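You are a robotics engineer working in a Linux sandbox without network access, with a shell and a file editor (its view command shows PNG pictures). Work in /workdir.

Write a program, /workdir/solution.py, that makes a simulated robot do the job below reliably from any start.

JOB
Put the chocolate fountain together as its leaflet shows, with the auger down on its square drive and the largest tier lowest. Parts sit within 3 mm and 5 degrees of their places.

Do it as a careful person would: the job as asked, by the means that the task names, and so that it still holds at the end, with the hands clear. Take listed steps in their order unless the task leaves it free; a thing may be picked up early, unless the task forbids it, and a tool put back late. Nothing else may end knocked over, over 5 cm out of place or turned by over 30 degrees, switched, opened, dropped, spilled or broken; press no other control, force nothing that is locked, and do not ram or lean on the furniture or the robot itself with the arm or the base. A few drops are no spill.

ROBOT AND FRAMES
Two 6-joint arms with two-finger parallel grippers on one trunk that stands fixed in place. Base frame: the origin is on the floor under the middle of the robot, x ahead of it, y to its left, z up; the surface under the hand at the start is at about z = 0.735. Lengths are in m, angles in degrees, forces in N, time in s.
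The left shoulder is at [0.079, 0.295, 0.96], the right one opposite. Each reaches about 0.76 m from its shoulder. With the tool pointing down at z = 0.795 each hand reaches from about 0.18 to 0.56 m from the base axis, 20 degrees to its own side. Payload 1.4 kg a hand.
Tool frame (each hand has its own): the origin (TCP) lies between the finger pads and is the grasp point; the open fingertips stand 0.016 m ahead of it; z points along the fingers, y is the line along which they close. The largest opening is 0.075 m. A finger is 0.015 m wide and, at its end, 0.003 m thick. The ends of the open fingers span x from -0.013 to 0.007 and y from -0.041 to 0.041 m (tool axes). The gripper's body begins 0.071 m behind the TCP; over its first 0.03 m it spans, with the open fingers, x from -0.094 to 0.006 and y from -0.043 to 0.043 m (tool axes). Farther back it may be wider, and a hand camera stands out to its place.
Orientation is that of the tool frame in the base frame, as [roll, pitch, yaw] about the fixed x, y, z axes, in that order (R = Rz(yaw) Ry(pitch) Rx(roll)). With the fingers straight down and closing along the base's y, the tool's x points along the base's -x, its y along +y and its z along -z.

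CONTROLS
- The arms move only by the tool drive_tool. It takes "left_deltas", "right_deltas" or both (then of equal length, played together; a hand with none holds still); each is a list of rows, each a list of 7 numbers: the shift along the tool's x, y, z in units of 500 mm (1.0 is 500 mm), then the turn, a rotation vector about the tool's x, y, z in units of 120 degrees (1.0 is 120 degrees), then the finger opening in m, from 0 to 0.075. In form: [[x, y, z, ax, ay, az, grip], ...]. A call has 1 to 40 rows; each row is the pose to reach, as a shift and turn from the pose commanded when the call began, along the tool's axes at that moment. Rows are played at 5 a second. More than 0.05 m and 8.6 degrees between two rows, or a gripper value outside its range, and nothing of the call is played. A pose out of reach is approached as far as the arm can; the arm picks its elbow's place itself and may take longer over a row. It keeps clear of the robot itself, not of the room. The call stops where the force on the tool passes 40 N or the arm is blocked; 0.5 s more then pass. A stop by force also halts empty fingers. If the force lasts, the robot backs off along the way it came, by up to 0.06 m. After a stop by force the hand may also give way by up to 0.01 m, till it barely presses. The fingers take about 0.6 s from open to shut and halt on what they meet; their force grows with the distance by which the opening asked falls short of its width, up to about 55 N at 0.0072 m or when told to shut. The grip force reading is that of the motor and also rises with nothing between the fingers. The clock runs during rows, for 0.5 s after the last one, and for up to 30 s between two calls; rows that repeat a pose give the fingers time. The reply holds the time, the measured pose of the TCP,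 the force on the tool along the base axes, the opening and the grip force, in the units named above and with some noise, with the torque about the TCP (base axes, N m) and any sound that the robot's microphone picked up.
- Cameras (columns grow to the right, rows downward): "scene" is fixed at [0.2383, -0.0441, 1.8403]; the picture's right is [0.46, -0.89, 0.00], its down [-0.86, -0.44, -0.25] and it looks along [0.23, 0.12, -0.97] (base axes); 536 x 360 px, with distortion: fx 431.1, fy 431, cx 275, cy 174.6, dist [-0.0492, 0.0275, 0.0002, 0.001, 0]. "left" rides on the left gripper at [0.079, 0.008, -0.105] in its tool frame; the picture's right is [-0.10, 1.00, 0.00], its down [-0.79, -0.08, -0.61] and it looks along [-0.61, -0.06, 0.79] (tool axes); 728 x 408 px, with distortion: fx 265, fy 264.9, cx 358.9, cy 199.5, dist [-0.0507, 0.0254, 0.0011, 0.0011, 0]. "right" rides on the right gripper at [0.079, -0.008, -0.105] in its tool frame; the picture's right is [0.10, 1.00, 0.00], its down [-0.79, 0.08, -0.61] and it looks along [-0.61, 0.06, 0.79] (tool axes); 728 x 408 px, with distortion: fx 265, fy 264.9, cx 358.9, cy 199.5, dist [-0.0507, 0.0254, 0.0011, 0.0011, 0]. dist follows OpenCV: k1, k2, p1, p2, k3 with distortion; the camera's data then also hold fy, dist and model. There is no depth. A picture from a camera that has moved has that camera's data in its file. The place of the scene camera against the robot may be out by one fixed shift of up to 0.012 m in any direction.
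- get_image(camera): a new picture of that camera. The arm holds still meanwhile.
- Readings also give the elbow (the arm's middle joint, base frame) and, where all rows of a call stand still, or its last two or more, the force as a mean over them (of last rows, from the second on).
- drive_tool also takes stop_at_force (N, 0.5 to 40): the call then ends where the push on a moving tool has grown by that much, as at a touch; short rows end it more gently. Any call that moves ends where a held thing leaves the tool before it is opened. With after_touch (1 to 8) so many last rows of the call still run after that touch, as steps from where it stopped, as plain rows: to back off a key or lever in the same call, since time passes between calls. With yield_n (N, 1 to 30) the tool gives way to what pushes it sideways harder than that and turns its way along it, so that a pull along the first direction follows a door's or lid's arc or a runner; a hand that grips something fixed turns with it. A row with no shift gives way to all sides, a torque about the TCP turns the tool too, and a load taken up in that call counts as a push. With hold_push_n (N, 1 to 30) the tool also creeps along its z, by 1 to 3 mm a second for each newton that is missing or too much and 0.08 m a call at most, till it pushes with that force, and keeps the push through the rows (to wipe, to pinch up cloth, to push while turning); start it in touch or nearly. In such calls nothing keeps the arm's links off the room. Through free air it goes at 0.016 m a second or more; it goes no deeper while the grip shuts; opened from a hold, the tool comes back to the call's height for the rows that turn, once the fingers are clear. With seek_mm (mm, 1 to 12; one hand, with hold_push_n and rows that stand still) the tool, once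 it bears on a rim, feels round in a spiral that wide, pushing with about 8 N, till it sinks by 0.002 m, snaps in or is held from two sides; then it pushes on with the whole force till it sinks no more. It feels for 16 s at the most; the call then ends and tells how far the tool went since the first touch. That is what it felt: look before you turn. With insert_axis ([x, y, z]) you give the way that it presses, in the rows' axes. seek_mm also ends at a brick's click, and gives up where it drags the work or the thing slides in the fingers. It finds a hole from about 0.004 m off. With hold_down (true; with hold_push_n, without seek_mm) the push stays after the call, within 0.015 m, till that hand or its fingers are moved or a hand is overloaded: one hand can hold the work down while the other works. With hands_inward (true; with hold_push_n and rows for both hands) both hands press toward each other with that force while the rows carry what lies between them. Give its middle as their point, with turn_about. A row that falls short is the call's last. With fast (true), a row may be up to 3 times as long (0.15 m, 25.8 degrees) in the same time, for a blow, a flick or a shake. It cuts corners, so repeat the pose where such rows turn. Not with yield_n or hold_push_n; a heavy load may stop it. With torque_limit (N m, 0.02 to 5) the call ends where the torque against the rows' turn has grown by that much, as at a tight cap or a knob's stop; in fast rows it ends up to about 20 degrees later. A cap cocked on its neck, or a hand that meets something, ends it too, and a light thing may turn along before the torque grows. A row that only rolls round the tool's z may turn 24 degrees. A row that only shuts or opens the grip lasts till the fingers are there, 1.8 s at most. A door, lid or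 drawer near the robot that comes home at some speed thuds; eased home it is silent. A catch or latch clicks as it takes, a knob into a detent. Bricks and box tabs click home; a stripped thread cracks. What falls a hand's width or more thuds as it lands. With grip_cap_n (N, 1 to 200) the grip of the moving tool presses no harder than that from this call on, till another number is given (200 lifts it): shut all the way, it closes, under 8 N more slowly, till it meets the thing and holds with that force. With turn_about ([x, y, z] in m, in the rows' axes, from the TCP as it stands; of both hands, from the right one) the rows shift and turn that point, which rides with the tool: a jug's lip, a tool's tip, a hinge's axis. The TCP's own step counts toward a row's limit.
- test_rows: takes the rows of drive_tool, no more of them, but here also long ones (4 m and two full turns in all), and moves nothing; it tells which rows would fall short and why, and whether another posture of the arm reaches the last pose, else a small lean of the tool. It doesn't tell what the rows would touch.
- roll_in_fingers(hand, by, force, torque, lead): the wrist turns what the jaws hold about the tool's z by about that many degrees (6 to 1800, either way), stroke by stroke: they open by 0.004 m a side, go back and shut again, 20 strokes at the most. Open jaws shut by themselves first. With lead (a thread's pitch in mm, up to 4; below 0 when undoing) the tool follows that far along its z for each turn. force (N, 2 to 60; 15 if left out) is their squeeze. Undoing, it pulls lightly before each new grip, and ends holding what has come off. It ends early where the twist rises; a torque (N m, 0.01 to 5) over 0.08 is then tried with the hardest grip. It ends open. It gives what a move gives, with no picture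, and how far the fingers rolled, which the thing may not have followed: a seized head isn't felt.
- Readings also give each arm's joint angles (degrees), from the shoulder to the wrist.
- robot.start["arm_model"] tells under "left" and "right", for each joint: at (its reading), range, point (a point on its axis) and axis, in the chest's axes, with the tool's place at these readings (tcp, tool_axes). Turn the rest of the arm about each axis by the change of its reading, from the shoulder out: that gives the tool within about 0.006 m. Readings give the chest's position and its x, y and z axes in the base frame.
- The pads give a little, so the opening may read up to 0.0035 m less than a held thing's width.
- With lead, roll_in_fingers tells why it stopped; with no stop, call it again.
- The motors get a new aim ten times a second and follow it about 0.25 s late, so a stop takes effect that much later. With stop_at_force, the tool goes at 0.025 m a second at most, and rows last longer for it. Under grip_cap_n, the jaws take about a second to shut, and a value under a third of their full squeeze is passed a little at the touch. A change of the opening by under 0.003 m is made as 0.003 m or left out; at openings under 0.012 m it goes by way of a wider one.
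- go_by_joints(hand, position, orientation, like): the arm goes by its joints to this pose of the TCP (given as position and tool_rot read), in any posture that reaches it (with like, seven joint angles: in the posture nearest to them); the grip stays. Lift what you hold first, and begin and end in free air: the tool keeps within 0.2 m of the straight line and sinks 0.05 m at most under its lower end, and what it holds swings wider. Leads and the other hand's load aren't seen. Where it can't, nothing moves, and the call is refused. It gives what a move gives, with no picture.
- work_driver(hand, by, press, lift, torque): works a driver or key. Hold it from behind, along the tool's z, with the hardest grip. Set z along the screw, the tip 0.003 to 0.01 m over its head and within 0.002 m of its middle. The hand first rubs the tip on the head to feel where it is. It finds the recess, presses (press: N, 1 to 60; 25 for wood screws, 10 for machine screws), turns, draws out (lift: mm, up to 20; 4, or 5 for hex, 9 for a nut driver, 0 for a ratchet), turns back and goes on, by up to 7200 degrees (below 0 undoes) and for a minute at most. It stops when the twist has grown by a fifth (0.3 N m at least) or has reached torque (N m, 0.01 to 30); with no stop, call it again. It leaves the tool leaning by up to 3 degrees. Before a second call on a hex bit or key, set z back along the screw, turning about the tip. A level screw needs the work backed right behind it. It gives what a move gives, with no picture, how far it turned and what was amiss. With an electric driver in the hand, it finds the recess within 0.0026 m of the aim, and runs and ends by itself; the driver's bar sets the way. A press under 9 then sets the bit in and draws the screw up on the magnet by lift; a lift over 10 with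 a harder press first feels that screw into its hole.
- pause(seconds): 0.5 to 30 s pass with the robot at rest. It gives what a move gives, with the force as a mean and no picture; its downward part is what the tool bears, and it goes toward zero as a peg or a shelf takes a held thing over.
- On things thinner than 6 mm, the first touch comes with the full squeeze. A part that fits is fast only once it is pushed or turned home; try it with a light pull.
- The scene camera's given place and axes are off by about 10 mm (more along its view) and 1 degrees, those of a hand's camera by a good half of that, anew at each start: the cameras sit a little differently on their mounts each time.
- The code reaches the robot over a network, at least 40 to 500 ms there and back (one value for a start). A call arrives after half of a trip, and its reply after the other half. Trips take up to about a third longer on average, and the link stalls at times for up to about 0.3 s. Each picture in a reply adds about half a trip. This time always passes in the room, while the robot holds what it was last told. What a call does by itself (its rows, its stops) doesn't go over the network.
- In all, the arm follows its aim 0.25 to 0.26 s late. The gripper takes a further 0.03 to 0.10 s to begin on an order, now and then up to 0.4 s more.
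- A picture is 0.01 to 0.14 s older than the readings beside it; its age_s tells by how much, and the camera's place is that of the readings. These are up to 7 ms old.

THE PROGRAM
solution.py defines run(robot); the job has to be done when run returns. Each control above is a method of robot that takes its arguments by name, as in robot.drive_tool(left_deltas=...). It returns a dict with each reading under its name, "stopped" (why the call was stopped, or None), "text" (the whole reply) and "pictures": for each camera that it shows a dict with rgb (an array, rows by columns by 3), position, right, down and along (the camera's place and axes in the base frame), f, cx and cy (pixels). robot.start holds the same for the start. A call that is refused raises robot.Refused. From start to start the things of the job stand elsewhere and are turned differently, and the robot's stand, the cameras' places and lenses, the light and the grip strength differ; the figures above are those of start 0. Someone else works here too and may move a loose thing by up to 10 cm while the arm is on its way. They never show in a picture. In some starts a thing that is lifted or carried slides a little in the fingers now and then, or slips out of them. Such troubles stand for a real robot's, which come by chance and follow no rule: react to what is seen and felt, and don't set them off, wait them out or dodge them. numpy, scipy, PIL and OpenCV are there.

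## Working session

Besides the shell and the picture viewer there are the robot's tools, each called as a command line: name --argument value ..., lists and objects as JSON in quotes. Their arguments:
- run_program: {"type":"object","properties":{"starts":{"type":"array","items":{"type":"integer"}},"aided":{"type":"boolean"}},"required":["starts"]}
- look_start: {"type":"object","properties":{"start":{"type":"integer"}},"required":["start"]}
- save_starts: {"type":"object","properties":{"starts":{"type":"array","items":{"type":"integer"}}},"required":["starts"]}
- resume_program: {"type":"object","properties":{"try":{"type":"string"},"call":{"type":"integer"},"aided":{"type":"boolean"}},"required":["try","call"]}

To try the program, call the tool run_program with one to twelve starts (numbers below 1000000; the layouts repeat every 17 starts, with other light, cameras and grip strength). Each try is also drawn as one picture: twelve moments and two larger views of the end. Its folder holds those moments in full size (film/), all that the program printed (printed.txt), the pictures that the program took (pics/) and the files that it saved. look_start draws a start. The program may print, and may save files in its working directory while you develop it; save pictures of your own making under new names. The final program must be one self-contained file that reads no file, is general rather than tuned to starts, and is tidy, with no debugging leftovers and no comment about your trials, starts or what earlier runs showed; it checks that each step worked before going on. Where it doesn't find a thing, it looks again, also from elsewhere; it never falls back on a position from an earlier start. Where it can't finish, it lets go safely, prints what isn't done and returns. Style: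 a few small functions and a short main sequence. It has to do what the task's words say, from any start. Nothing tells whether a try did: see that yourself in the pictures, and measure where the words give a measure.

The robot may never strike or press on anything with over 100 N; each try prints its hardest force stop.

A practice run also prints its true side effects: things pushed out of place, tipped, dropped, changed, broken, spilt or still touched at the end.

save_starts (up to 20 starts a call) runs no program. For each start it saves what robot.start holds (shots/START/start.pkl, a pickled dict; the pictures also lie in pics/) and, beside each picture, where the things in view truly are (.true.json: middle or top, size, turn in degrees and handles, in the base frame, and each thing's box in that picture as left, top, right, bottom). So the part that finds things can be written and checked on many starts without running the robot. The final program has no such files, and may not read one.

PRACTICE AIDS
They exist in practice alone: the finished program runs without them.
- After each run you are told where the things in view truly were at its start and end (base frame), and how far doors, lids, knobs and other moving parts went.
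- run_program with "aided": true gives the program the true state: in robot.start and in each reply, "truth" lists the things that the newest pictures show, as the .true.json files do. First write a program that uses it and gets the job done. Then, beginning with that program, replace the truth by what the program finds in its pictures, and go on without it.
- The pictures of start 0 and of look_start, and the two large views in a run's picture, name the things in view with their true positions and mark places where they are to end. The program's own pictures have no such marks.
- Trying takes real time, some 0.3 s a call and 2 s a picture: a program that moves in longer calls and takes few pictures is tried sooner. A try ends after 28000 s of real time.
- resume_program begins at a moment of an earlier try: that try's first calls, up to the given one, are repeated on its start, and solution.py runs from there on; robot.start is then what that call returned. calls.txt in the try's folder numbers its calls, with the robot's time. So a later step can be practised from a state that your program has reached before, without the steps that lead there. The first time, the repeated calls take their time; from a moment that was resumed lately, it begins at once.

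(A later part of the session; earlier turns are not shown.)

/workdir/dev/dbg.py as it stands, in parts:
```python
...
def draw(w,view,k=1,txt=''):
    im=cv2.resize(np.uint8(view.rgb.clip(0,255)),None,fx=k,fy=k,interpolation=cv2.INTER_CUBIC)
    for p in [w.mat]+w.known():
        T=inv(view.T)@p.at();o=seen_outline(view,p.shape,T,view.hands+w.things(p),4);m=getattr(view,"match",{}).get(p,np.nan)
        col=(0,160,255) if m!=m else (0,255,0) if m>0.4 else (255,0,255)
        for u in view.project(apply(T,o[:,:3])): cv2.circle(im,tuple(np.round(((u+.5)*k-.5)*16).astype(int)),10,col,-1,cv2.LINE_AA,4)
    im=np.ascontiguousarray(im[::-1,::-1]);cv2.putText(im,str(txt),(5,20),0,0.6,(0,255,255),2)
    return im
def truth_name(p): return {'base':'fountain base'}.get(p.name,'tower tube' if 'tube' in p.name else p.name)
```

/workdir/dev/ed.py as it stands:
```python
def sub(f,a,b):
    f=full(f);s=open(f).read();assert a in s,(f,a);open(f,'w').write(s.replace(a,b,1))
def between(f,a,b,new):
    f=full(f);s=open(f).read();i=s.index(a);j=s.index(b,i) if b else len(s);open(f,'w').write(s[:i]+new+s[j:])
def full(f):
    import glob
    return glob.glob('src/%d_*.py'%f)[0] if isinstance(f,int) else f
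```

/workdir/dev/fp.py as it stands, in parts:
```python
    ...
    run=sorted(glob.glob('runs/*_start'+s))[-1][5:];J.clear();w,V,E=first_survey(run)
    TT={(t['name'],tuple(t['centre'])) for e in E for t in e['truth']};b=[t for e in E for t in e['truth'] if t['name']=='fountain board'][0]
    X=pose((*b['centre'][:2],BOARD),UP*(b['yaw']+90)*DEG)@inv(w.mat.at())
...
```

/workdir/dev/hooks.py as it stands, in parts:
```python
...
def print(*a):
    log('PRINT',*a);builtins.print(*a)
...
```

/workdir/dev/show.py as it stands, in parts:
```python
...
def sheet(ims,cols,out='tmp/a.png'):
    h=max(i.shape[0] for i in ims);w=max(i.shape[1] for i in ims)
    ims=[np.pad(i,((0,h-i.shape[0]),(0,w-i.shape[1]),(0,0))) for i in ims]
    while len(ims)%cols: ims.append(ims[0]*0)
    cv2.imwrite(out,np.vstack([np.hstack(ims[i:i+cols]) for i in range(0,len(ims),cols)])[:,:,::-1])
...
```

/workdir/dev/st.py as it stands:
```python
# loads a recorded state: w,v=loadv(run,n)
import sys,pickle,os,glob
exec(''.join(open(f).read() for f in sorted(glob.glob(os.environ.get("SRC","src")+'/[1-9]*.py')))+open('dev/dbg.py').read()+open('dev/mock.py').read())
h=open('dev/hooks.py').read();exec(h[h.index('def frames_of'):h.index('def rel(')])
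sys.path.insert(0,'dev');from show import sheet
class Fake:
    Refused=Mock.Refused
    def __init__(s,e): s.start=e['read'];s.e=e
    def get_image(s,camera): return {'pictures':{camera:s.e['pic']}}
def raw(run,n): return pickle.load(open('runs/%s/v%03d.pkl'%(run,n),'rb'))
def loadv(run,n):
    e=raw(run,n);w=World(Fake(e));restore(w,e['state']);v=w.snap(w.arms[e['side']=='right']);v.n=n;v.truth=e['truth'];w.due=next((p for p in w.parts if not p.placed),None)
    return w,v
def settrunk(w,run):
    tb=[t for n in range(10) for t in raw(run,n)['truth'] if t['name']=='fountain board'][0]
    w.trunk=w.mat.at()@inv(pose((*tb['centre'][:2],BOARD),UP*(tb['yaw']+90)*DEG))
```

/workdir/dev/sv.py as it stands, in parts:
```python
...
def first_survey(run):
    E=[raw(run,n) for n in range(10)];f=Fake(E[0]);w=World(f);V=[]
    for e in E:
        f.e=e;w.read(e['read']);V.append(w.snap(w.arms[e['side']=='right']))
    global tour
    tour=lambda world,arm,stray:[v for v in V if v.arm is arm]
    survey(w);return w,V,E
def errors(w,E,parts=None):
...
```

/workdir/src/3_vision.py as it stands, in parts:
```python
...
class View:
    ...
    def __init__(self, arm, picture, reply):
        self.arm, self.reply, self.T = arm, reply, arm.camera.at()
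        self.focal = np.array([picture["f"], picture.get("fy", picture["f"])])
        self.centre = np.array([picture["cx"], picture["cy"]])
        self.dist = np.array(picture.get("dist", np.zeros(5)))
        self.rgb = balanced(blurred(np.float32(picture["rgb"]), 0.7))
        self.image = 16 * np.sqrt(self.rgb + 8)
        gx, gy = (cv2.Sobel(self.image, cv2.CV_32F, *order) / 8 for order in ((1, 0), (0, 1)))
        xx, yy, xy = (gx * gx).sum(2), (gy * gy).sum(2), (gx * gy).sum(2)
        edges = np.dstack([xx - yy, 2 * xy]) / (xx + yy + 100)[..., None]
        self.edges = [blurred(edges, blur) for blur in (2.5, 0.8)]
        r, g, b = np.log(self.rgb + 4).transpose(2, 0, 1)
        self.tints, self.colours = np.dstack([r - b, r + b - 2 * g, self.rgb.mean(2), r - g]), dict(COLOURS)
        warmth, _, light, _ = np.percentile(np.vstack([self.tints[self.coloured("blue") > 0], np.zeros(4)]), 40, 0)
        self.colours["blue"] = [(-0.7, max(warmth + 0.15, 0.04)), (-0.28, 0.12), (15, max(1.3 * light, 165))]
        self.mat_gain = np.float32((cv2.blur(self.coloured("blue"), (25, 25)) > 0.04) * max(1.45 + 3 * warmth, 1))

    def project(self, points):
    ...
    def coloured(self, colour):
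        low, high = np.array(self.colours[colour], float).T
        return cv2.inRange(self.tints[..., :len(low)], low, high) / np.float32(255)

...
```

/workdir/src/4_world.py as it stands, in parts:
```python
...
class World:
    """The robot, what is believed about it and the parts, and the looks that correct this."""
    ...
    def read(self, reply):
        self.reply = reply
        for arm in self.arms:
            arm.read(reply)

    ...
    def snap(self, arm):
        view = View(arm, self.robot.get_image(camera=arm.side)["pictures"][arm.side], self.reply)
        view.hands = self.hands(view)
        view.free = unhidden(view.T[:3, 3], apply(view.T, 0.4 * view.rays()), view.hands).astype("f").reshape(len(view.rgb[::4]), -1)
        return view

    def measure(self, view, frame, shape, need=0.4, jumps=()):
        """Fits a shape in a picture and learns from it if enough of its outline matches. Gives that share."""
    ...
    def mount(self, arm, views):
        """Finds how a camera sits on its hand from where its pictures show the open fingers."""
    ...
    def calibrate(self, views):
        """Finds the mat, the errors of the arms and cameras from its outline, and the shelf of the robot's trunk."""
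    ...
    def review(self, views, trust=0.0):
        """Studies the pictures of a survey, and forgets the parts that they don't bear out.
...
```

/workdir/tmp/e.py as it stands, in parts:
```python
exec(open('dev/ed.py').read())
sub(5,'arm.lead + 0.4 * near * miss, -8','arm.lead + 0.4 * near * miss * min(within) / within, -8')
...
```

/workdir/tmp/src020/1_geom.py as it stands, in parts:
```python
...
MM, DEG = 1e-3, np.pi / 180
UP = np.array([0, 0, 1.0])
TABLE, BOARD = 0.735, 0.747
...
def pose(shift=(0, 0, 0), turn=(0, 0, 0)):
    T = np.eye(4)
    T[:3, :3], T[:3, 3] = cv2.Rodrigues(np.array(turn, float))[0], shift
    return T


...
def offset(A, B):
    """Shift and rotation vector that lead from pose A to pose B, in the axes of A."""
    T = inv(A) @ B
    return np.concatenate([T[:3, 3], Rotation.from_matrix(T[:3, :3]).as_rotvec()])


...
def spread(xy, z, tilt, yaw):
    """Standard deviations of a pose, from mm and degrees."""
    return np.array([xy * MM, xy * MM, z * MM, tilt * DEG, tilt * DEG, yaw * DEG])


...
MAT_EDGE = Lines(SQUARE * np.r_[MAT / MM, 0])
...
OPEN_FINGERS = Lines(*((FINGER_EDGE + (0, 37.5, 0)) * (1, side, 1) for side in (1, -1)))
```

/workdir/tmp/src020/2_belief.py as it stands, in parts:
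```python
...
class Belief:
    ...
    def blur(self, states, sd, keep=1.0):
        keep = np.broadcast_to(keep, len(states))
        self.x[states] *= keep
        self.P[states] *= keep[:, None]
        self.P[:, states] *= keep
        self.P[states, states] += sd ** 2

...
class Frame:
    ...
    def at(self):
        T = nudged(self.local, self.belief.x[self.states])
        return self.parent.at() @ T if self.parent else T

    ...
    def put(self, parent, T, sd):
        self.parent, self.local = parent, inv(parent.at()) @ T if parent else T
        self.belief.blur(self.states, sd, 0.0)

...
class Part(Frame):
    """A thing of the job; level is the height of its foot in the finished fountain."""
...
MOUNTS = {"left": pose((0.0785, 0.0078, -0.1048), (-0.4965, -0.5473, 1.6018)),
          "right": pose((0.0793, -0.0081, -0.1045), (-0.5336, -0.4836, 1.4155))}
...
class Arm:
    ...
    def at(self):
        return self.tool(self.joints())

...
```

```bash
cd /workdir && export OMP_NUM_THREADS=1; cat > tmp/t.py <<'EOF'
exec(open('dev/tb.py').read().split("if __name__=='__main__':")[0])
np.set_printoptions(precision=1,suppress=True,linewidth=200)
_r=World.review
def r(w,V,t=0.):
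    _r(w,V,t);x=w.belief.x
    print('review',t,'mat',w.mat.at()[:2,3]/MM,[round(100*np.nan_to_num(v.match[w.mat],nan=-.01)) for v in V],*['\n    %s root %s off %s cam %s'%(a.side[0],x[a.root.states]/spread(1,1,1,1),x[a.offsets]/DEG,offset(MOUNTS[a.side],inv(a.at())@a.camera.at())/spread(1,1,1,1)) for a in w.arms])
World.review=r
w,V,E=first_survey(sys.argv[1]);print(errors(w,E,w.parts))
print([round(w.measure(v,v.arm,OPEN_FINGERS,2)*100) for v in V])
sheet([draw(w,V[i],1) for i in map(int,sys.argv[2:])],2)
EOF
python3 tmp/t.py 020_start102 0 1 2 3 4 9
```

```text
review 0.8 mat [469.3  88.3] [55, 68, 56, 49, 62, 80, 75, 62, 65, 65] 
    l root [ 5.4  1.   9.2 -0.6  1.6  0.1] off [-0.1 -0.7 -0.5 -0.  -2.1 -0.6] cam [ 2.8 -0.4  2.1 -0.1  0.3 -0.4] 
    r root [-7.5 -0.2  0.4  0.1 -0.3  0.7] off [ 0.7 -0.1 -0.3 -3.3  0.2 -3.9] cam [-3.1 -1.  -1.7 -0.4 -0.  -0.4]
review 0.8 mat [469.1  88.7] [54, 68, 56, 47, 62, 80, 75, 63, 65, 65] 
    l root [ 6.1  0.5  9.8 -0.5  2.1  0.1] off [-0.1 -1.2 -0.6  0.2 -2.  -0.8] cam [ 2.5 -0.4  2.1 -0.1  0.4 -0.4] 
    r root [-8.3  0.2  0.6  0.1 -0.3  0.7] off [ 0.7 -0.1 -0.3 -3.4  0.2 -3.8] cam [-3.2 -1.  -1.7 -0.5  0.  -0.4]
review 0.8 mat [469.   88.9] [54, 68, 56, 47, 62, 80, 75, 63, 65, 65] 
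    l root [ 6.5  0.2  9.6 -0.4  2.3  0.1] off [-0.1 -1.5 -0.6  0.2 -2.1 -0.9] cam [ 2.4 -0.3  2.1 -0.1  0.4 -0.4] 
    r root [-8.6  0.4  0.7  0.1 -0.3  0.7] off [ 0.7 -0.1 -0.2 -3.5  0.2 -3.8] cam [-3.2 -1.  -1.7 -0.5  0.  -0.4]
review 0.0 mat [468.8  89.1] [54, 68, 56, 49, 62, 80, 75, 63, 65, 65] 
    l root [ 6.7  0.   9.3 -0.4  2.5  0.1] off [-0.1 -1.8 -0.6  0.3 -2.1 -0.9] cam [ 2.3 -0.3  2.1 -0.1  0.4 -0.5] 
    r root [-8.8  0.6  0.9  0.1 -0.4  0.7] off [ 0.7 -0.1 -0.2 -3.5  0.2 -3.8] cam [-3.2 -1.  -1.7 -0.5  0.  -0.4]
review 0.0 mat [467.4  92.6] [61, 85, 70, 52, 86, 88, 88, 93, 89, 78] 
    l root [ 4.2 -0.2  5.6 -0.3  2.2  0.2] off [-0.2 -1.9 -0.3  0.  -2.2 -1.3] cam [ 2.3 -0.2  2.1 -0.   0.5 -0.5] 
    r root [-10.2   4.8   0.4   0.1  -0.4   0.6] off [ 0.7 -0.2 -0.1 -3.5  0.2 -3.8] cam [-3.2 -1.1 -1.7 -0.5  0.  -0.4]
review 0.0 mat [466.5  94. ] [62, 86, 70, 54, 89, 91, 88, 93, 90, 78] 
    l root [ 3.5  0.2  4.  -0.3  2.2  0.3] off [-0.3 -2.2 -0.  -0.  -2.2 -1.6] cam [ 2.3 -0.1  2.   0.   0.5 -0.5] 
    r root [-10.8   6.7   0.3   0.2  -0.4   0.6] off [ 0.6 -0.4  0.1 -3.6  0.2 -3.8] cam [-3.2 -1.1 -1.7 -0.5  0.  -0.4]
review 1.0 mat [465.8  95.2] [62, 86, 71, 54, 89, 91, 88, 93, 90, 79] 
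    l root [ 2.4  0.9  3.6 -0.2  2.2  0.4] off [-0.4 -2.3  0.2 -0.2 -2.2 -1.7] cam [ 2.3 -0.   2.   0.1  0.5 -0.5] 
    r root [-11.2   8.    0.5   0.1  -0.4   0.6] off [ 0.6 -0.5  0.1 -3.6  0.2 -3.8] cam [-3.2 -1.1 -1.7 -0.5  0.  -0.4]
['base d1 t0/0', 'basin MISSING', 'auger d6 t0/0', 'lower tube d4 t0/0', 'large tier d4 t2/0', 'middle tube d4 t0/0', 'medium tier d1 t0/0', 'upper tube d6 t0/0', 'small tier d1 t0/0', 'crown d12 t0/0']
[100, 99, 100, 97, 100, 100, 99, 97, 100, 100]
```

View /workdir/tmp/a.png

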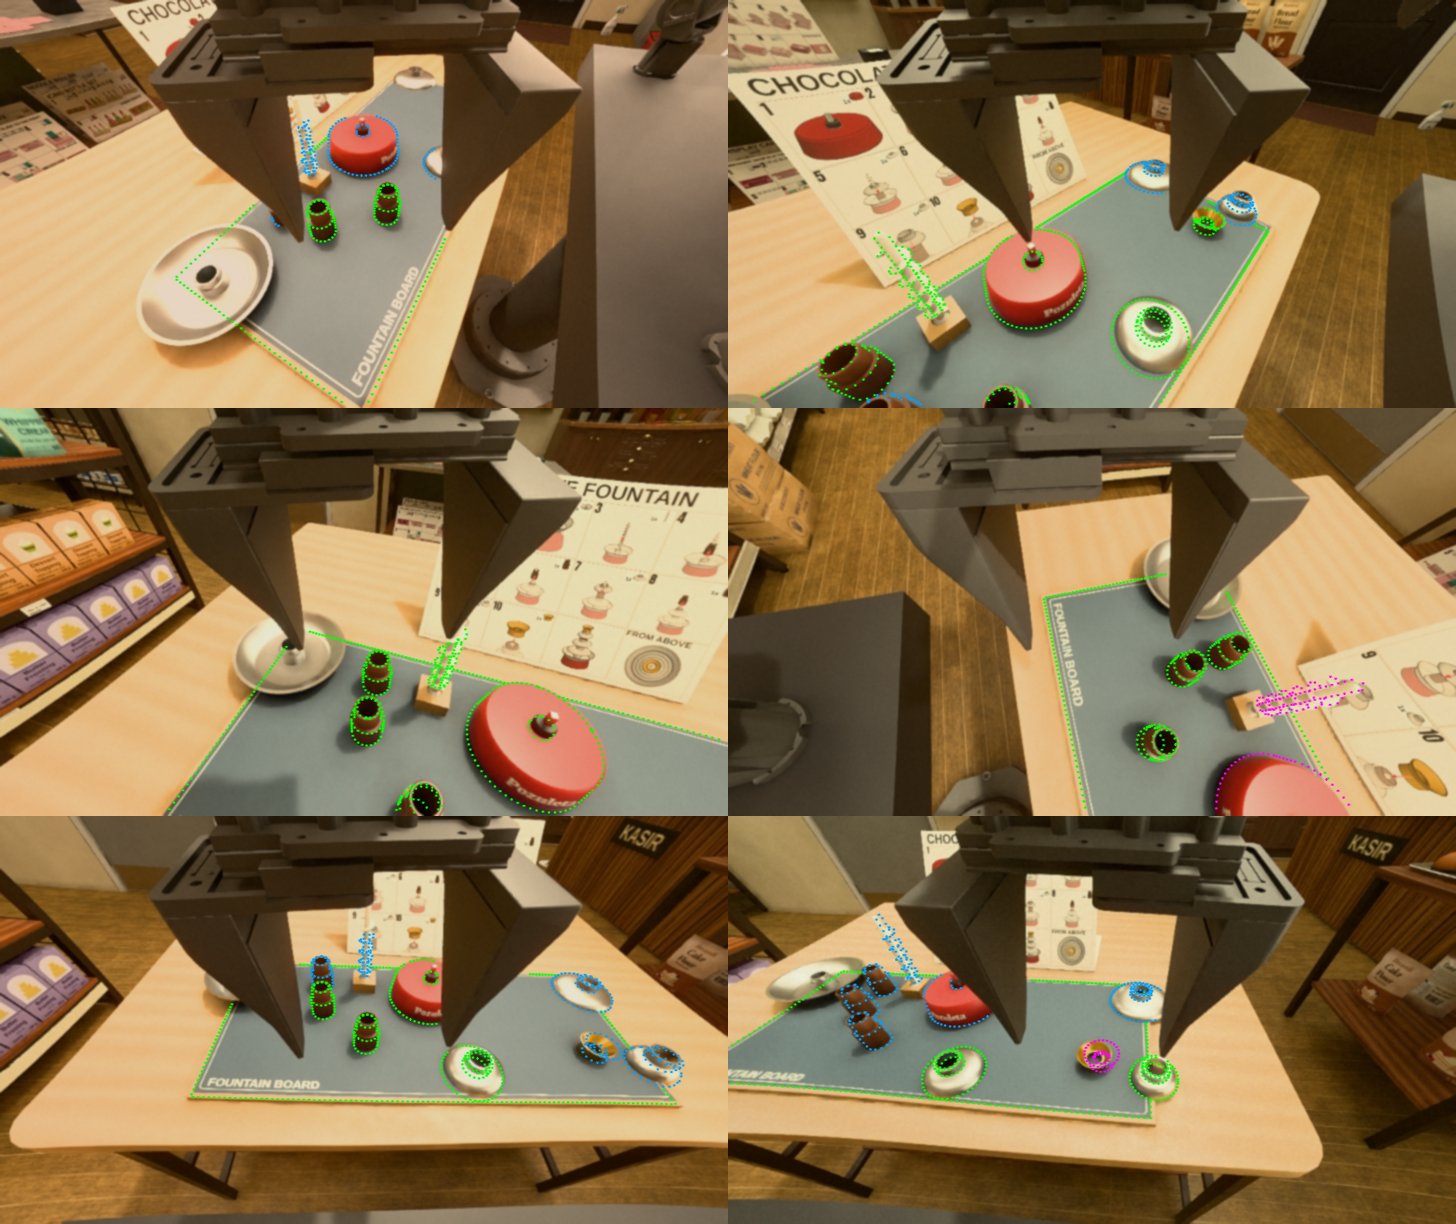

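```bash
cd /workdir && export OMP_NUM_THREADS=1; cat > tmp/t2.py <<'EOF'
exec(open('dev/tb.py').read().split("if __name__=='__main__':")[0])
np.set_printoptions(precision=1,suppress=True,linewidth=200)
run=sys.argv[1];E=[raw(run,n) for n in range(10)];f=Fake(E[0]);w=World(f);V=[]
for e in E:
    f.e=e;w.read(e['read']);V.append(w.snap(w.arms[e['side']=='right']))
for a in w.arms: w.mount(a,[v for v in V if v.arm is a])
TT=list({(t['name'],tuple(t['centre'])):t for e in E for t in e['truth']}.values());b=[t for t in TT if t['name']=='fountain board'][0]
w.mat.put(None,pose((*b['centre'][:2],BOARD),UP*(b['yaw']+90)*DEG),spread(.4,0,0,.3));w.mat.known=True
for p in w.parts:
    t=[t for t in TT if t['name']==truth_name(p)][0];TT.remove(t)
    if t['tilt']==0 and p is not w.auger: p.put(None,pose((*t['centre'][:2],BOARD)),spread(.3,0,0,0));p.known=True
Part.jumps=lambda *a:()
_m=World.measure
for k in range(6):
    if k==1: World.measure=lambda s,v,fr,sh,need=.4,jumps=():_m(s,v,fr,sh,2 if sh is MAT_EDGE else .5)
    w.review(V,0 if k<3 else .5);x=w.belief.x
    if k in(0,5):
      print(*['    %s root %s off %s cam %s sag %s\n'%(a.side[0],x[a.root.states]/spread(1,1,1,1),x[a.offsets]/DEG,offset(MOUNTS[a.side],inv(a.at())@a.camera.at())/spread(1,1,1,1),x[a.sag]/DEG) for a in w.arms])
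for v in V: print(' '.join('%s:%d'%(p.name[:4],m*100) for p,m in v.match.items() if m>=0))
sheet([draw(w,V[i],2)[250:,300:1100] for i in map(int,sys.argv[2:])],2)
EOF
python3 tmp/t2.py 020_start102 0 1 3 4
```

```text
    l root [ 2.9 -1.9 -3.4 -0.1 -0.7 -0.5] off [ 0.5 -0.6 -0.4 -0.1 -1.3  0.3] cam [ 3.  -0.5  2.1 -0.2  0.2 -0.3] sag [ 0.   0.5  0.2  2.2  0.5  0.   0.   0.6 -0.2  0.5  0.1  0. ]
     r root [-13.8   3.2  -1.    0.   -0.3   0.1] off [ 0.1 -0.5 -0.2 -3.   0.2 -3.7] cam [-3.2 -1.1 -1.7 -0.5  0.  -0.4] sag [ 0.   0.5 -0.   0.3  0.9  0.   0.   0.7 -0.1  0.1  0.1  0. ]

    l root [-4.8  3.9 -2.1  0.5 -0.1  0.3] off [-0.4 -0.5 -0.7 -0.7 -3.3 -2.5] cam [ 2.9  0.   2.   0.1  0.2 -0.4] sag [ 0.   1.  -0.2 -0.4  0.9  0.   0.   1.  -0.2 -0.1  0.2  0. ]
     r root [-14.4   3.7  -0.3  -0.1  -0.3  -0.2] off [ 0.3 -0.6 -0.2 -3.1  0.3 -3.5] cam [-3.8 -1.  -1.6 -0.5  0.2 -0.5] sag [ 0.   0.8  0.   0.1  1.   0.   0.   1.1 -0.   0.  -0.   0. ]

basi:83 lowe:69 uppe:75 mat:73
base:91 midd:89 medi:78 uppe:89 crow:81 mat:92
base:92 basi:79 lowe:84 midd:86 uppe:93 mat:87
base:83 basi:93 lowe:80 midd:92 uppe:89 mat:92
lowe:76 medi:70 uppe:80 mat:92
larg:92 smal:79 crow:90 mat:92
base:88 larg:81 medi:87 uppe:97 mat:87
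base:80 larg:79 mat:89
larg:80 smal:65 crow:91 mat:89
medi:87 smal:86 crow:86 mat:87
```

View /workdir/tmp/a.png

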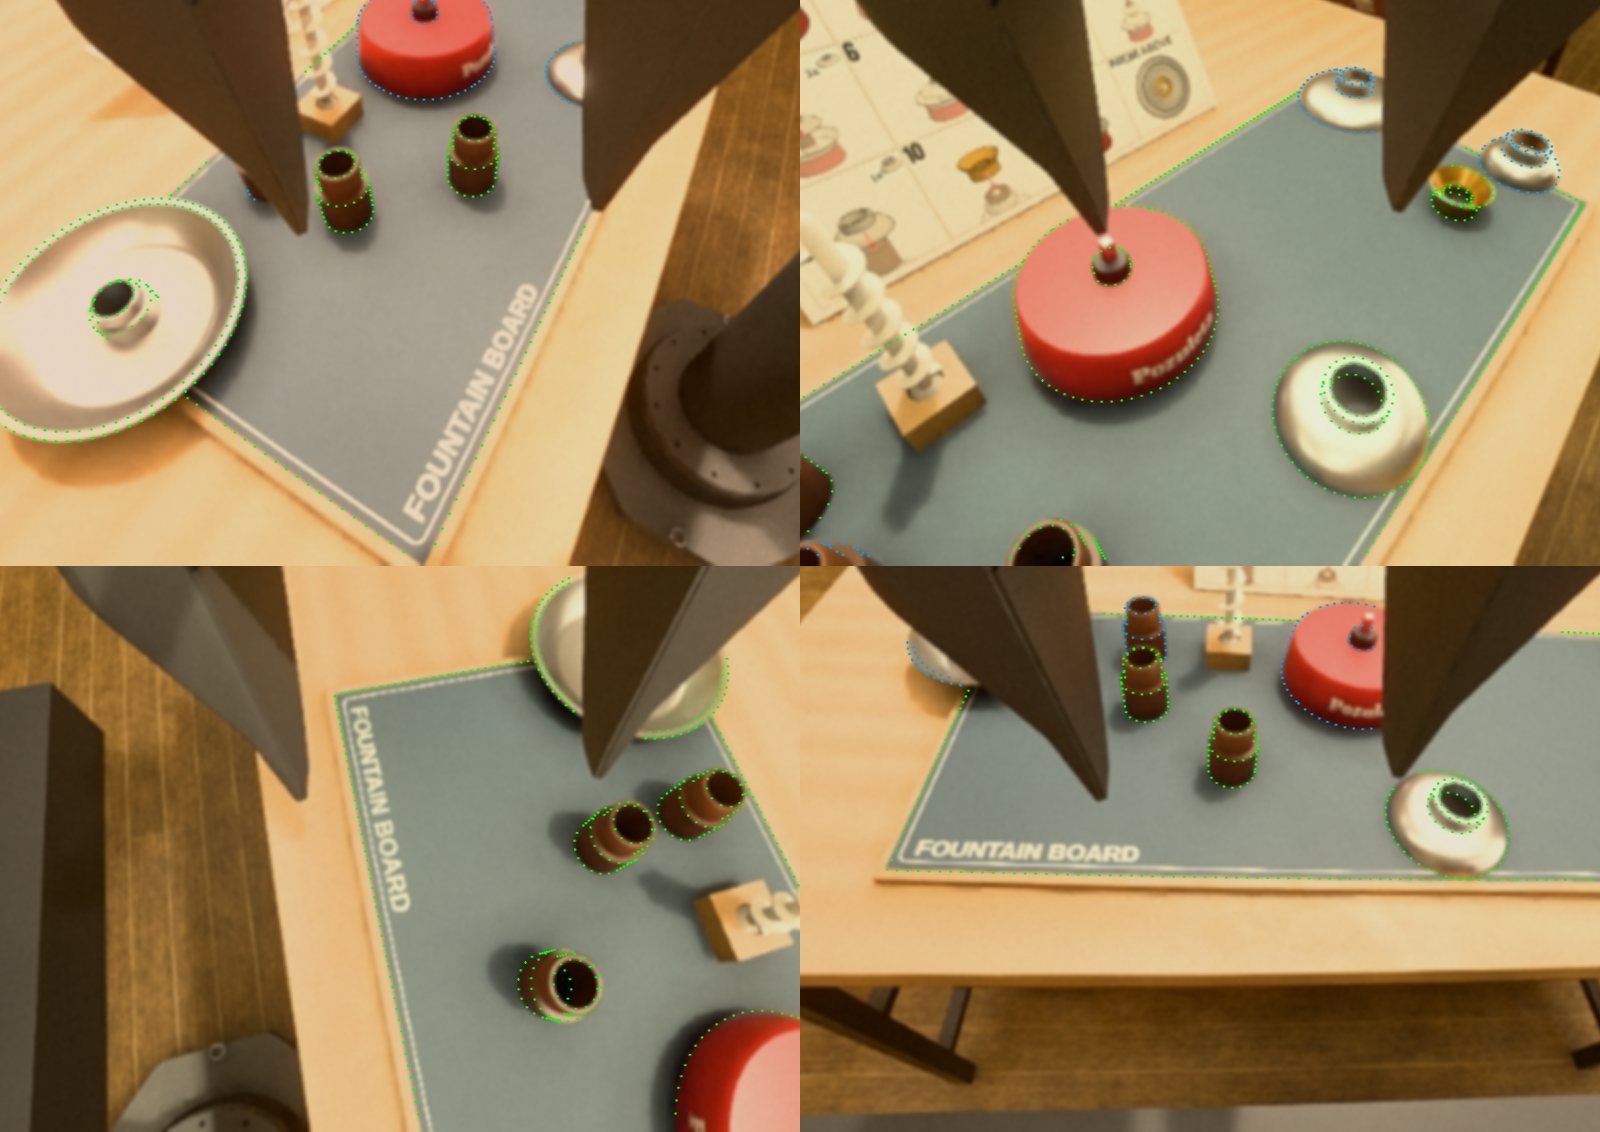

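```bash
cd /workdir && export OMP_NUM_THREADS=1; cat dev/cal.py; cat > tmp/t3.py <<'EOF'
exec(open('dev/tb.py').read().split("if __name__=='__main__':")[0])
np.set_printoptions(precision=1,suppress=True,linewidth=200)
run=sys.argv[1];E=[raw(run,n) for n in range(10)];f=Fake(E[0]);w=World(f);V=[]
for e in E:
    f.e=e;w.read(e['read']);V.append(w.snap(w.arms[e['side']=='right']))
w.calibrate(V)
sheet([draw(w,V[i],2)[250:,300:1100] for i in map(int,sys.argv[2:])],2)
EOF
python3 tmp/t3.py 020_start102 0 2 3 4
```

```text
# first calibration on all recorded starts: mat shares of the first pass, each view alone, and at the end. cal.py k n
exec(open('dev/st.py').read())
seen={}
for d in sorted(glob.glob('runs/01[3-9]*')+glob.glob('runs/02*')):
    if os.path.exists(d+'/v010.pkl'): seen.setdefault(d.split('start')[1],d[5:])
def first_views(run):
    E=[raw(run,n) for n in range(10)];f=Fake(E[0]);w=World(f);V=[]
    for e in E:
        f.e=e;w.read(e['read']);V.append(w.snap(w.arms[e['side']=='right']))
    return w,V,E
_r=World.review
def review(self,views,*a):
    if not L:
        x,P=self.belief.x.copy(),self.belief.P.copy()
        for v in views: self.study(v);A.append((v.match[self.mat],inv(v.T)@self.mat.at()));self.belief.x,self.belief.P=x.copy(),P.copy()
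    _r(self,views,*a);L.append([round(100*np.nan_to_num(v.match[self.mat])) for v in views])
World.review=review
tot=np.zeros(4)
for s,run in list(seen.items())[int(sys.argv[1])::int(sys.argv[2])]:
    L=[];A=[];w,V,E=first_views(run);w.calibrate(V);o=''
    for v,(sh,T) in zip(V,A):
        G=inv(v.T)@w.mat.at();ol=seen_outline(v,MAT_EDGE,G,v.hands,4);px,n=v.normals(G,ol);e=np.percentile(abs(((v.project(apply(T,ol[:,:3]))-px)*n).sum(1)),95)
        o+='-' if not sh>0.35 else '+' if e<4 else 'x' if e<10 else 'X'
    tot+=[o.count(c) for c in '+-xX']
    if '-' in o or 'X' in o or min(L[-1])<40: print(s,o,L[0],L[-1],flush=True)
print(tot)
```

View /workdir/tmp/a.png

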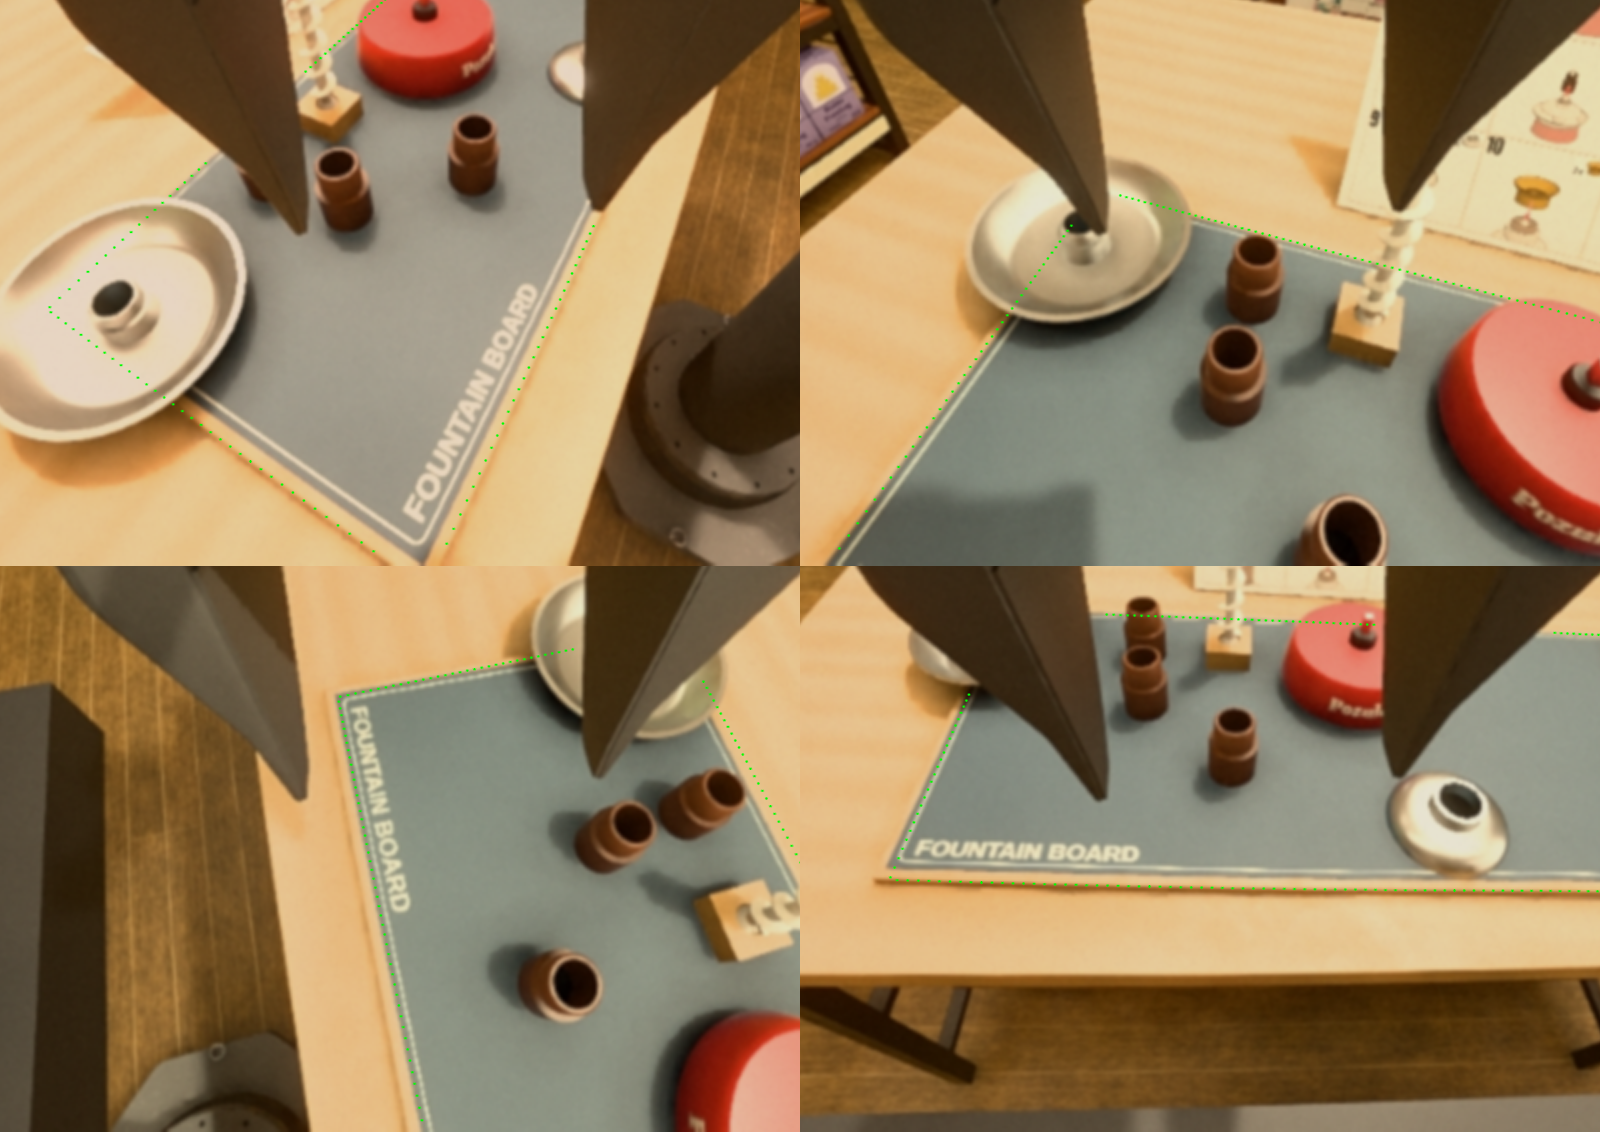

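```bash
cd /workdir && export OMP_NUM_THREADS=1; python3 - <<'EOF'
exec(open('dev/ed.py').read())
sub(3,'''        self.mat_gain = np.float32((cv2.blur(self.coloured("blue"), (25, 25)) > 0.04) * max(1.45 + 3 * warmth, 1))
''','''        by_mat = (cv2.blur(self.coloured("blue"), (25, 25)) > 0.04) & (cv2.erode(r - b, np.ones((5, 5))) < 0.4)
        self.mat_gain = np.float32(by_mat * max(1.45 + 3 * warmth, 1))
''')
EOF
(python3 tmp/t.py 020_start102 0 | tail -11 & python3 tmp/t.py 020_start118 0 | tail -11 > tmp/o2.txt; wait; cat tmp/o2.txt) | grep -v "^    [lr] root.*XX" | awk 'NR%11==1||NR%11>6||NR%11==0'
```

```text
review 0.0 mat [481.1  81.2] [56, 71, 63, 82, 73, 80, 75, 63, 65, 65] 
review 1.0 mat [481.8  81.3] [85, 93, 88, 93, 93, 92, 91, 92, 90, 88] 
    l root [ 5.9  3.5 -4.7  0.5 -0.4  0.3] off [-0.3 -0.8 -0.5 -0.9 -3.3 -2.5] cam [ 3.  -0.   2.   0.1  0.2 -0.4] 
    r root [-4.   3.4  0.9  0.1 -0.4 -0. ] off [-0.  -0.2 -0.1 -3.4  0.2 -3.8] cam [-3.3 -1.1 -1.7 -0.5  0.1 -0.4]
['base d0 t0/0', 'basin d1 t1/0', 'auger d1 t0/0', 'lower tube d1 t0/0', 'large tier d1 t1/0', 'middle tube d0 t0/0', 'medium tier d0 t0/0', 'upper tube d0 t0/0', 'small tier d1 t1/0', 'crown d0 t0/0']
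[99, 99, 100, 97, 100, 100, 99, 97, 100, 99]
review 0.0 mat [ 422.6 -122.4] [72, 69, 48, 58, 63, 86, 78, 71, 82, 75] 
review 1.0 mat [ 423.3 -121.8] [96, 94, 90, 98, 89, 96, 95, 86, 94, 95] 
    l root [ 8.2  3.5 -7.8 -0.3 -1.5  0.5] off [-0.5  0.2  0.1  3.4 -1.3  1.8] cam [-1.  -2.1 -5.6  0.3  0.5  0.4] 
    r root [-5.8 -2.7 -4.  -0.  -1.   0. ] off [ 0.   0.  -0.5 -0.6 -2.  -0.7] cam [ 9.3  4.9 -1.4 -0.9  0.2  0.4]
['base d0 t0/0', 'basin d1 t0/0', 'auger d0 t0/0', 'lower tube d1 t0/0', 'large tier d0 t0/0', 'middle tube d0 t0/0', 'medium tier d1 t0/0', 'upper tube d1 t90/90', 'small tier d1 t14/14', 'crown d1 t0/0']
[99, 97, 99, 98, 99, 97, 100, 100, 98, 99]
```

```bash
cd /workdir && awk 'length>120{print FILENAME":"FNR": "$0}' src/*.py; python3 -m pyflakes --version 2>/dev/null; cat src/*.py > tmp/sol.py; python3 - <<'EOF'
import ast,re
s=open('/workdir/tmp/sol.py').read();t=ast.parse(s)
names=[n.name for n in ast.walk(t) if isinstance(n,(ast.FunctionDef,ast.ClassDef))]+[x.id for n in t.body if isinstance(n,ast.Assign) for tt in n.targets for x in ast.walk(tt) if isinstance(x,ast.Name)]
print([n for n in names if len(re.findall(r'\b'+n+r'\b',s))<2])
print(sorted([(n.end_lineno-n.lineno+1,n.name) for n in ast.walk(t) if isinstance(n,ast.FunctionDef)])[-10:])
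print([n.name for n in ast.walk(t) if isinstance(n,ast.FunctionDef) and not ast.get_docstring(n)])
EOF
```

```text
src/3_vision.py:168:         weight = sample(view.free, pixels / 4) * (view.shows(local) * 0.16 / (local ** 2).sum(1)).reshape(GRID.shape[:2])
src/4_world.py:48:             (self.base.at() @ pose(UP * p.level) if p in built else p.at(), p.shape) for p in self.known() if p is not but]
src/4_world.py:53:         view.free = unhidden(view.T[:3, 3], apply(view.T, 0.4 * view.rays()), view.hands).astype("f").reshape(len(view.rgb[::4]), -1)
src/4_world.py:109:         blue = cv2.blur(plan_view(views, [v.coloured("blue") for v in views], BOARD), size, borderType=cv2.BORDER_CONSTANT)
src/4_world.py:115:         sights = [(view, inv(view.T), seen_outline(view, SHELF_EDGES, inv(view.T), view.hands[1:], 2)) for view in views]
src/4_world.py:206:         guesses += [self.mat.at() @ HOLDER[0] @ pose(UP * 0.018, lean) for lean in ring(20 * DEG, np.arange(16) * np.pi / 8, 0)]
src/4_world.py:214:         return best_of(self.judge(views, self.auger, T @ pose(UP * turns * PITCH * MM, UP * turns * 2 * np.pi), spread(1, 0.5, 0.5, 0))
src/5_motion.py:156:     for heading, tilt, far, aside in product(range(-180, 180, 15), range(-15, 61, 15), (0.2, 0.25, 0.31), (-0.5, 0, 0.5)):
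src/6_job.py:95:     for spot in apply(world.mat.at(), RANDOM.uniform(-1, 1, (int(8000 * shape.radius) + 50, 3)) * np.r_[MAT - 0.6 * shape.radius - 0.01, 0]):
src/6_job.py:148:             if q is not None and T[2, 3] > 0.97 and (not world.mat.known or Obstacles(world, arm).clearance(q, OPEN) > 0.035):
[]
[(19, 'descend'), (19, 'plan'), (19, 'stances'), (19, 'viewpoint'), (20, 'measure_drive'), (21, 'drive'), (21, 'travel'), (22, 'tumbled'), (26, 'pick'), (29, 'fit')]
['pose', 'nudged', 'apply', 'unit', 'ring', 'box', 'tier', 'sample', 'blurred', 'unhidden', 'middle', 'reach', 'set_grip', 'park', 'opening', 'seat', 'on_axis', 'succeeds', 'run', '__init__', 'heights', 'hides', '__init__', 'outline', '__init__', '__init__', 'add', 'blur', '__init__', 'at', 'depends', 'put', '__init__', 'loosen', 'take', 'leave', '__init__', 'read', 'error', 'joints', 'tool', 'at', 'depends', '__init__', 'shows', 'normals', 'coloured', '__init__', 'read', 'other', 'known', 'snap', 'on_board', '__init__', 'clear']
```

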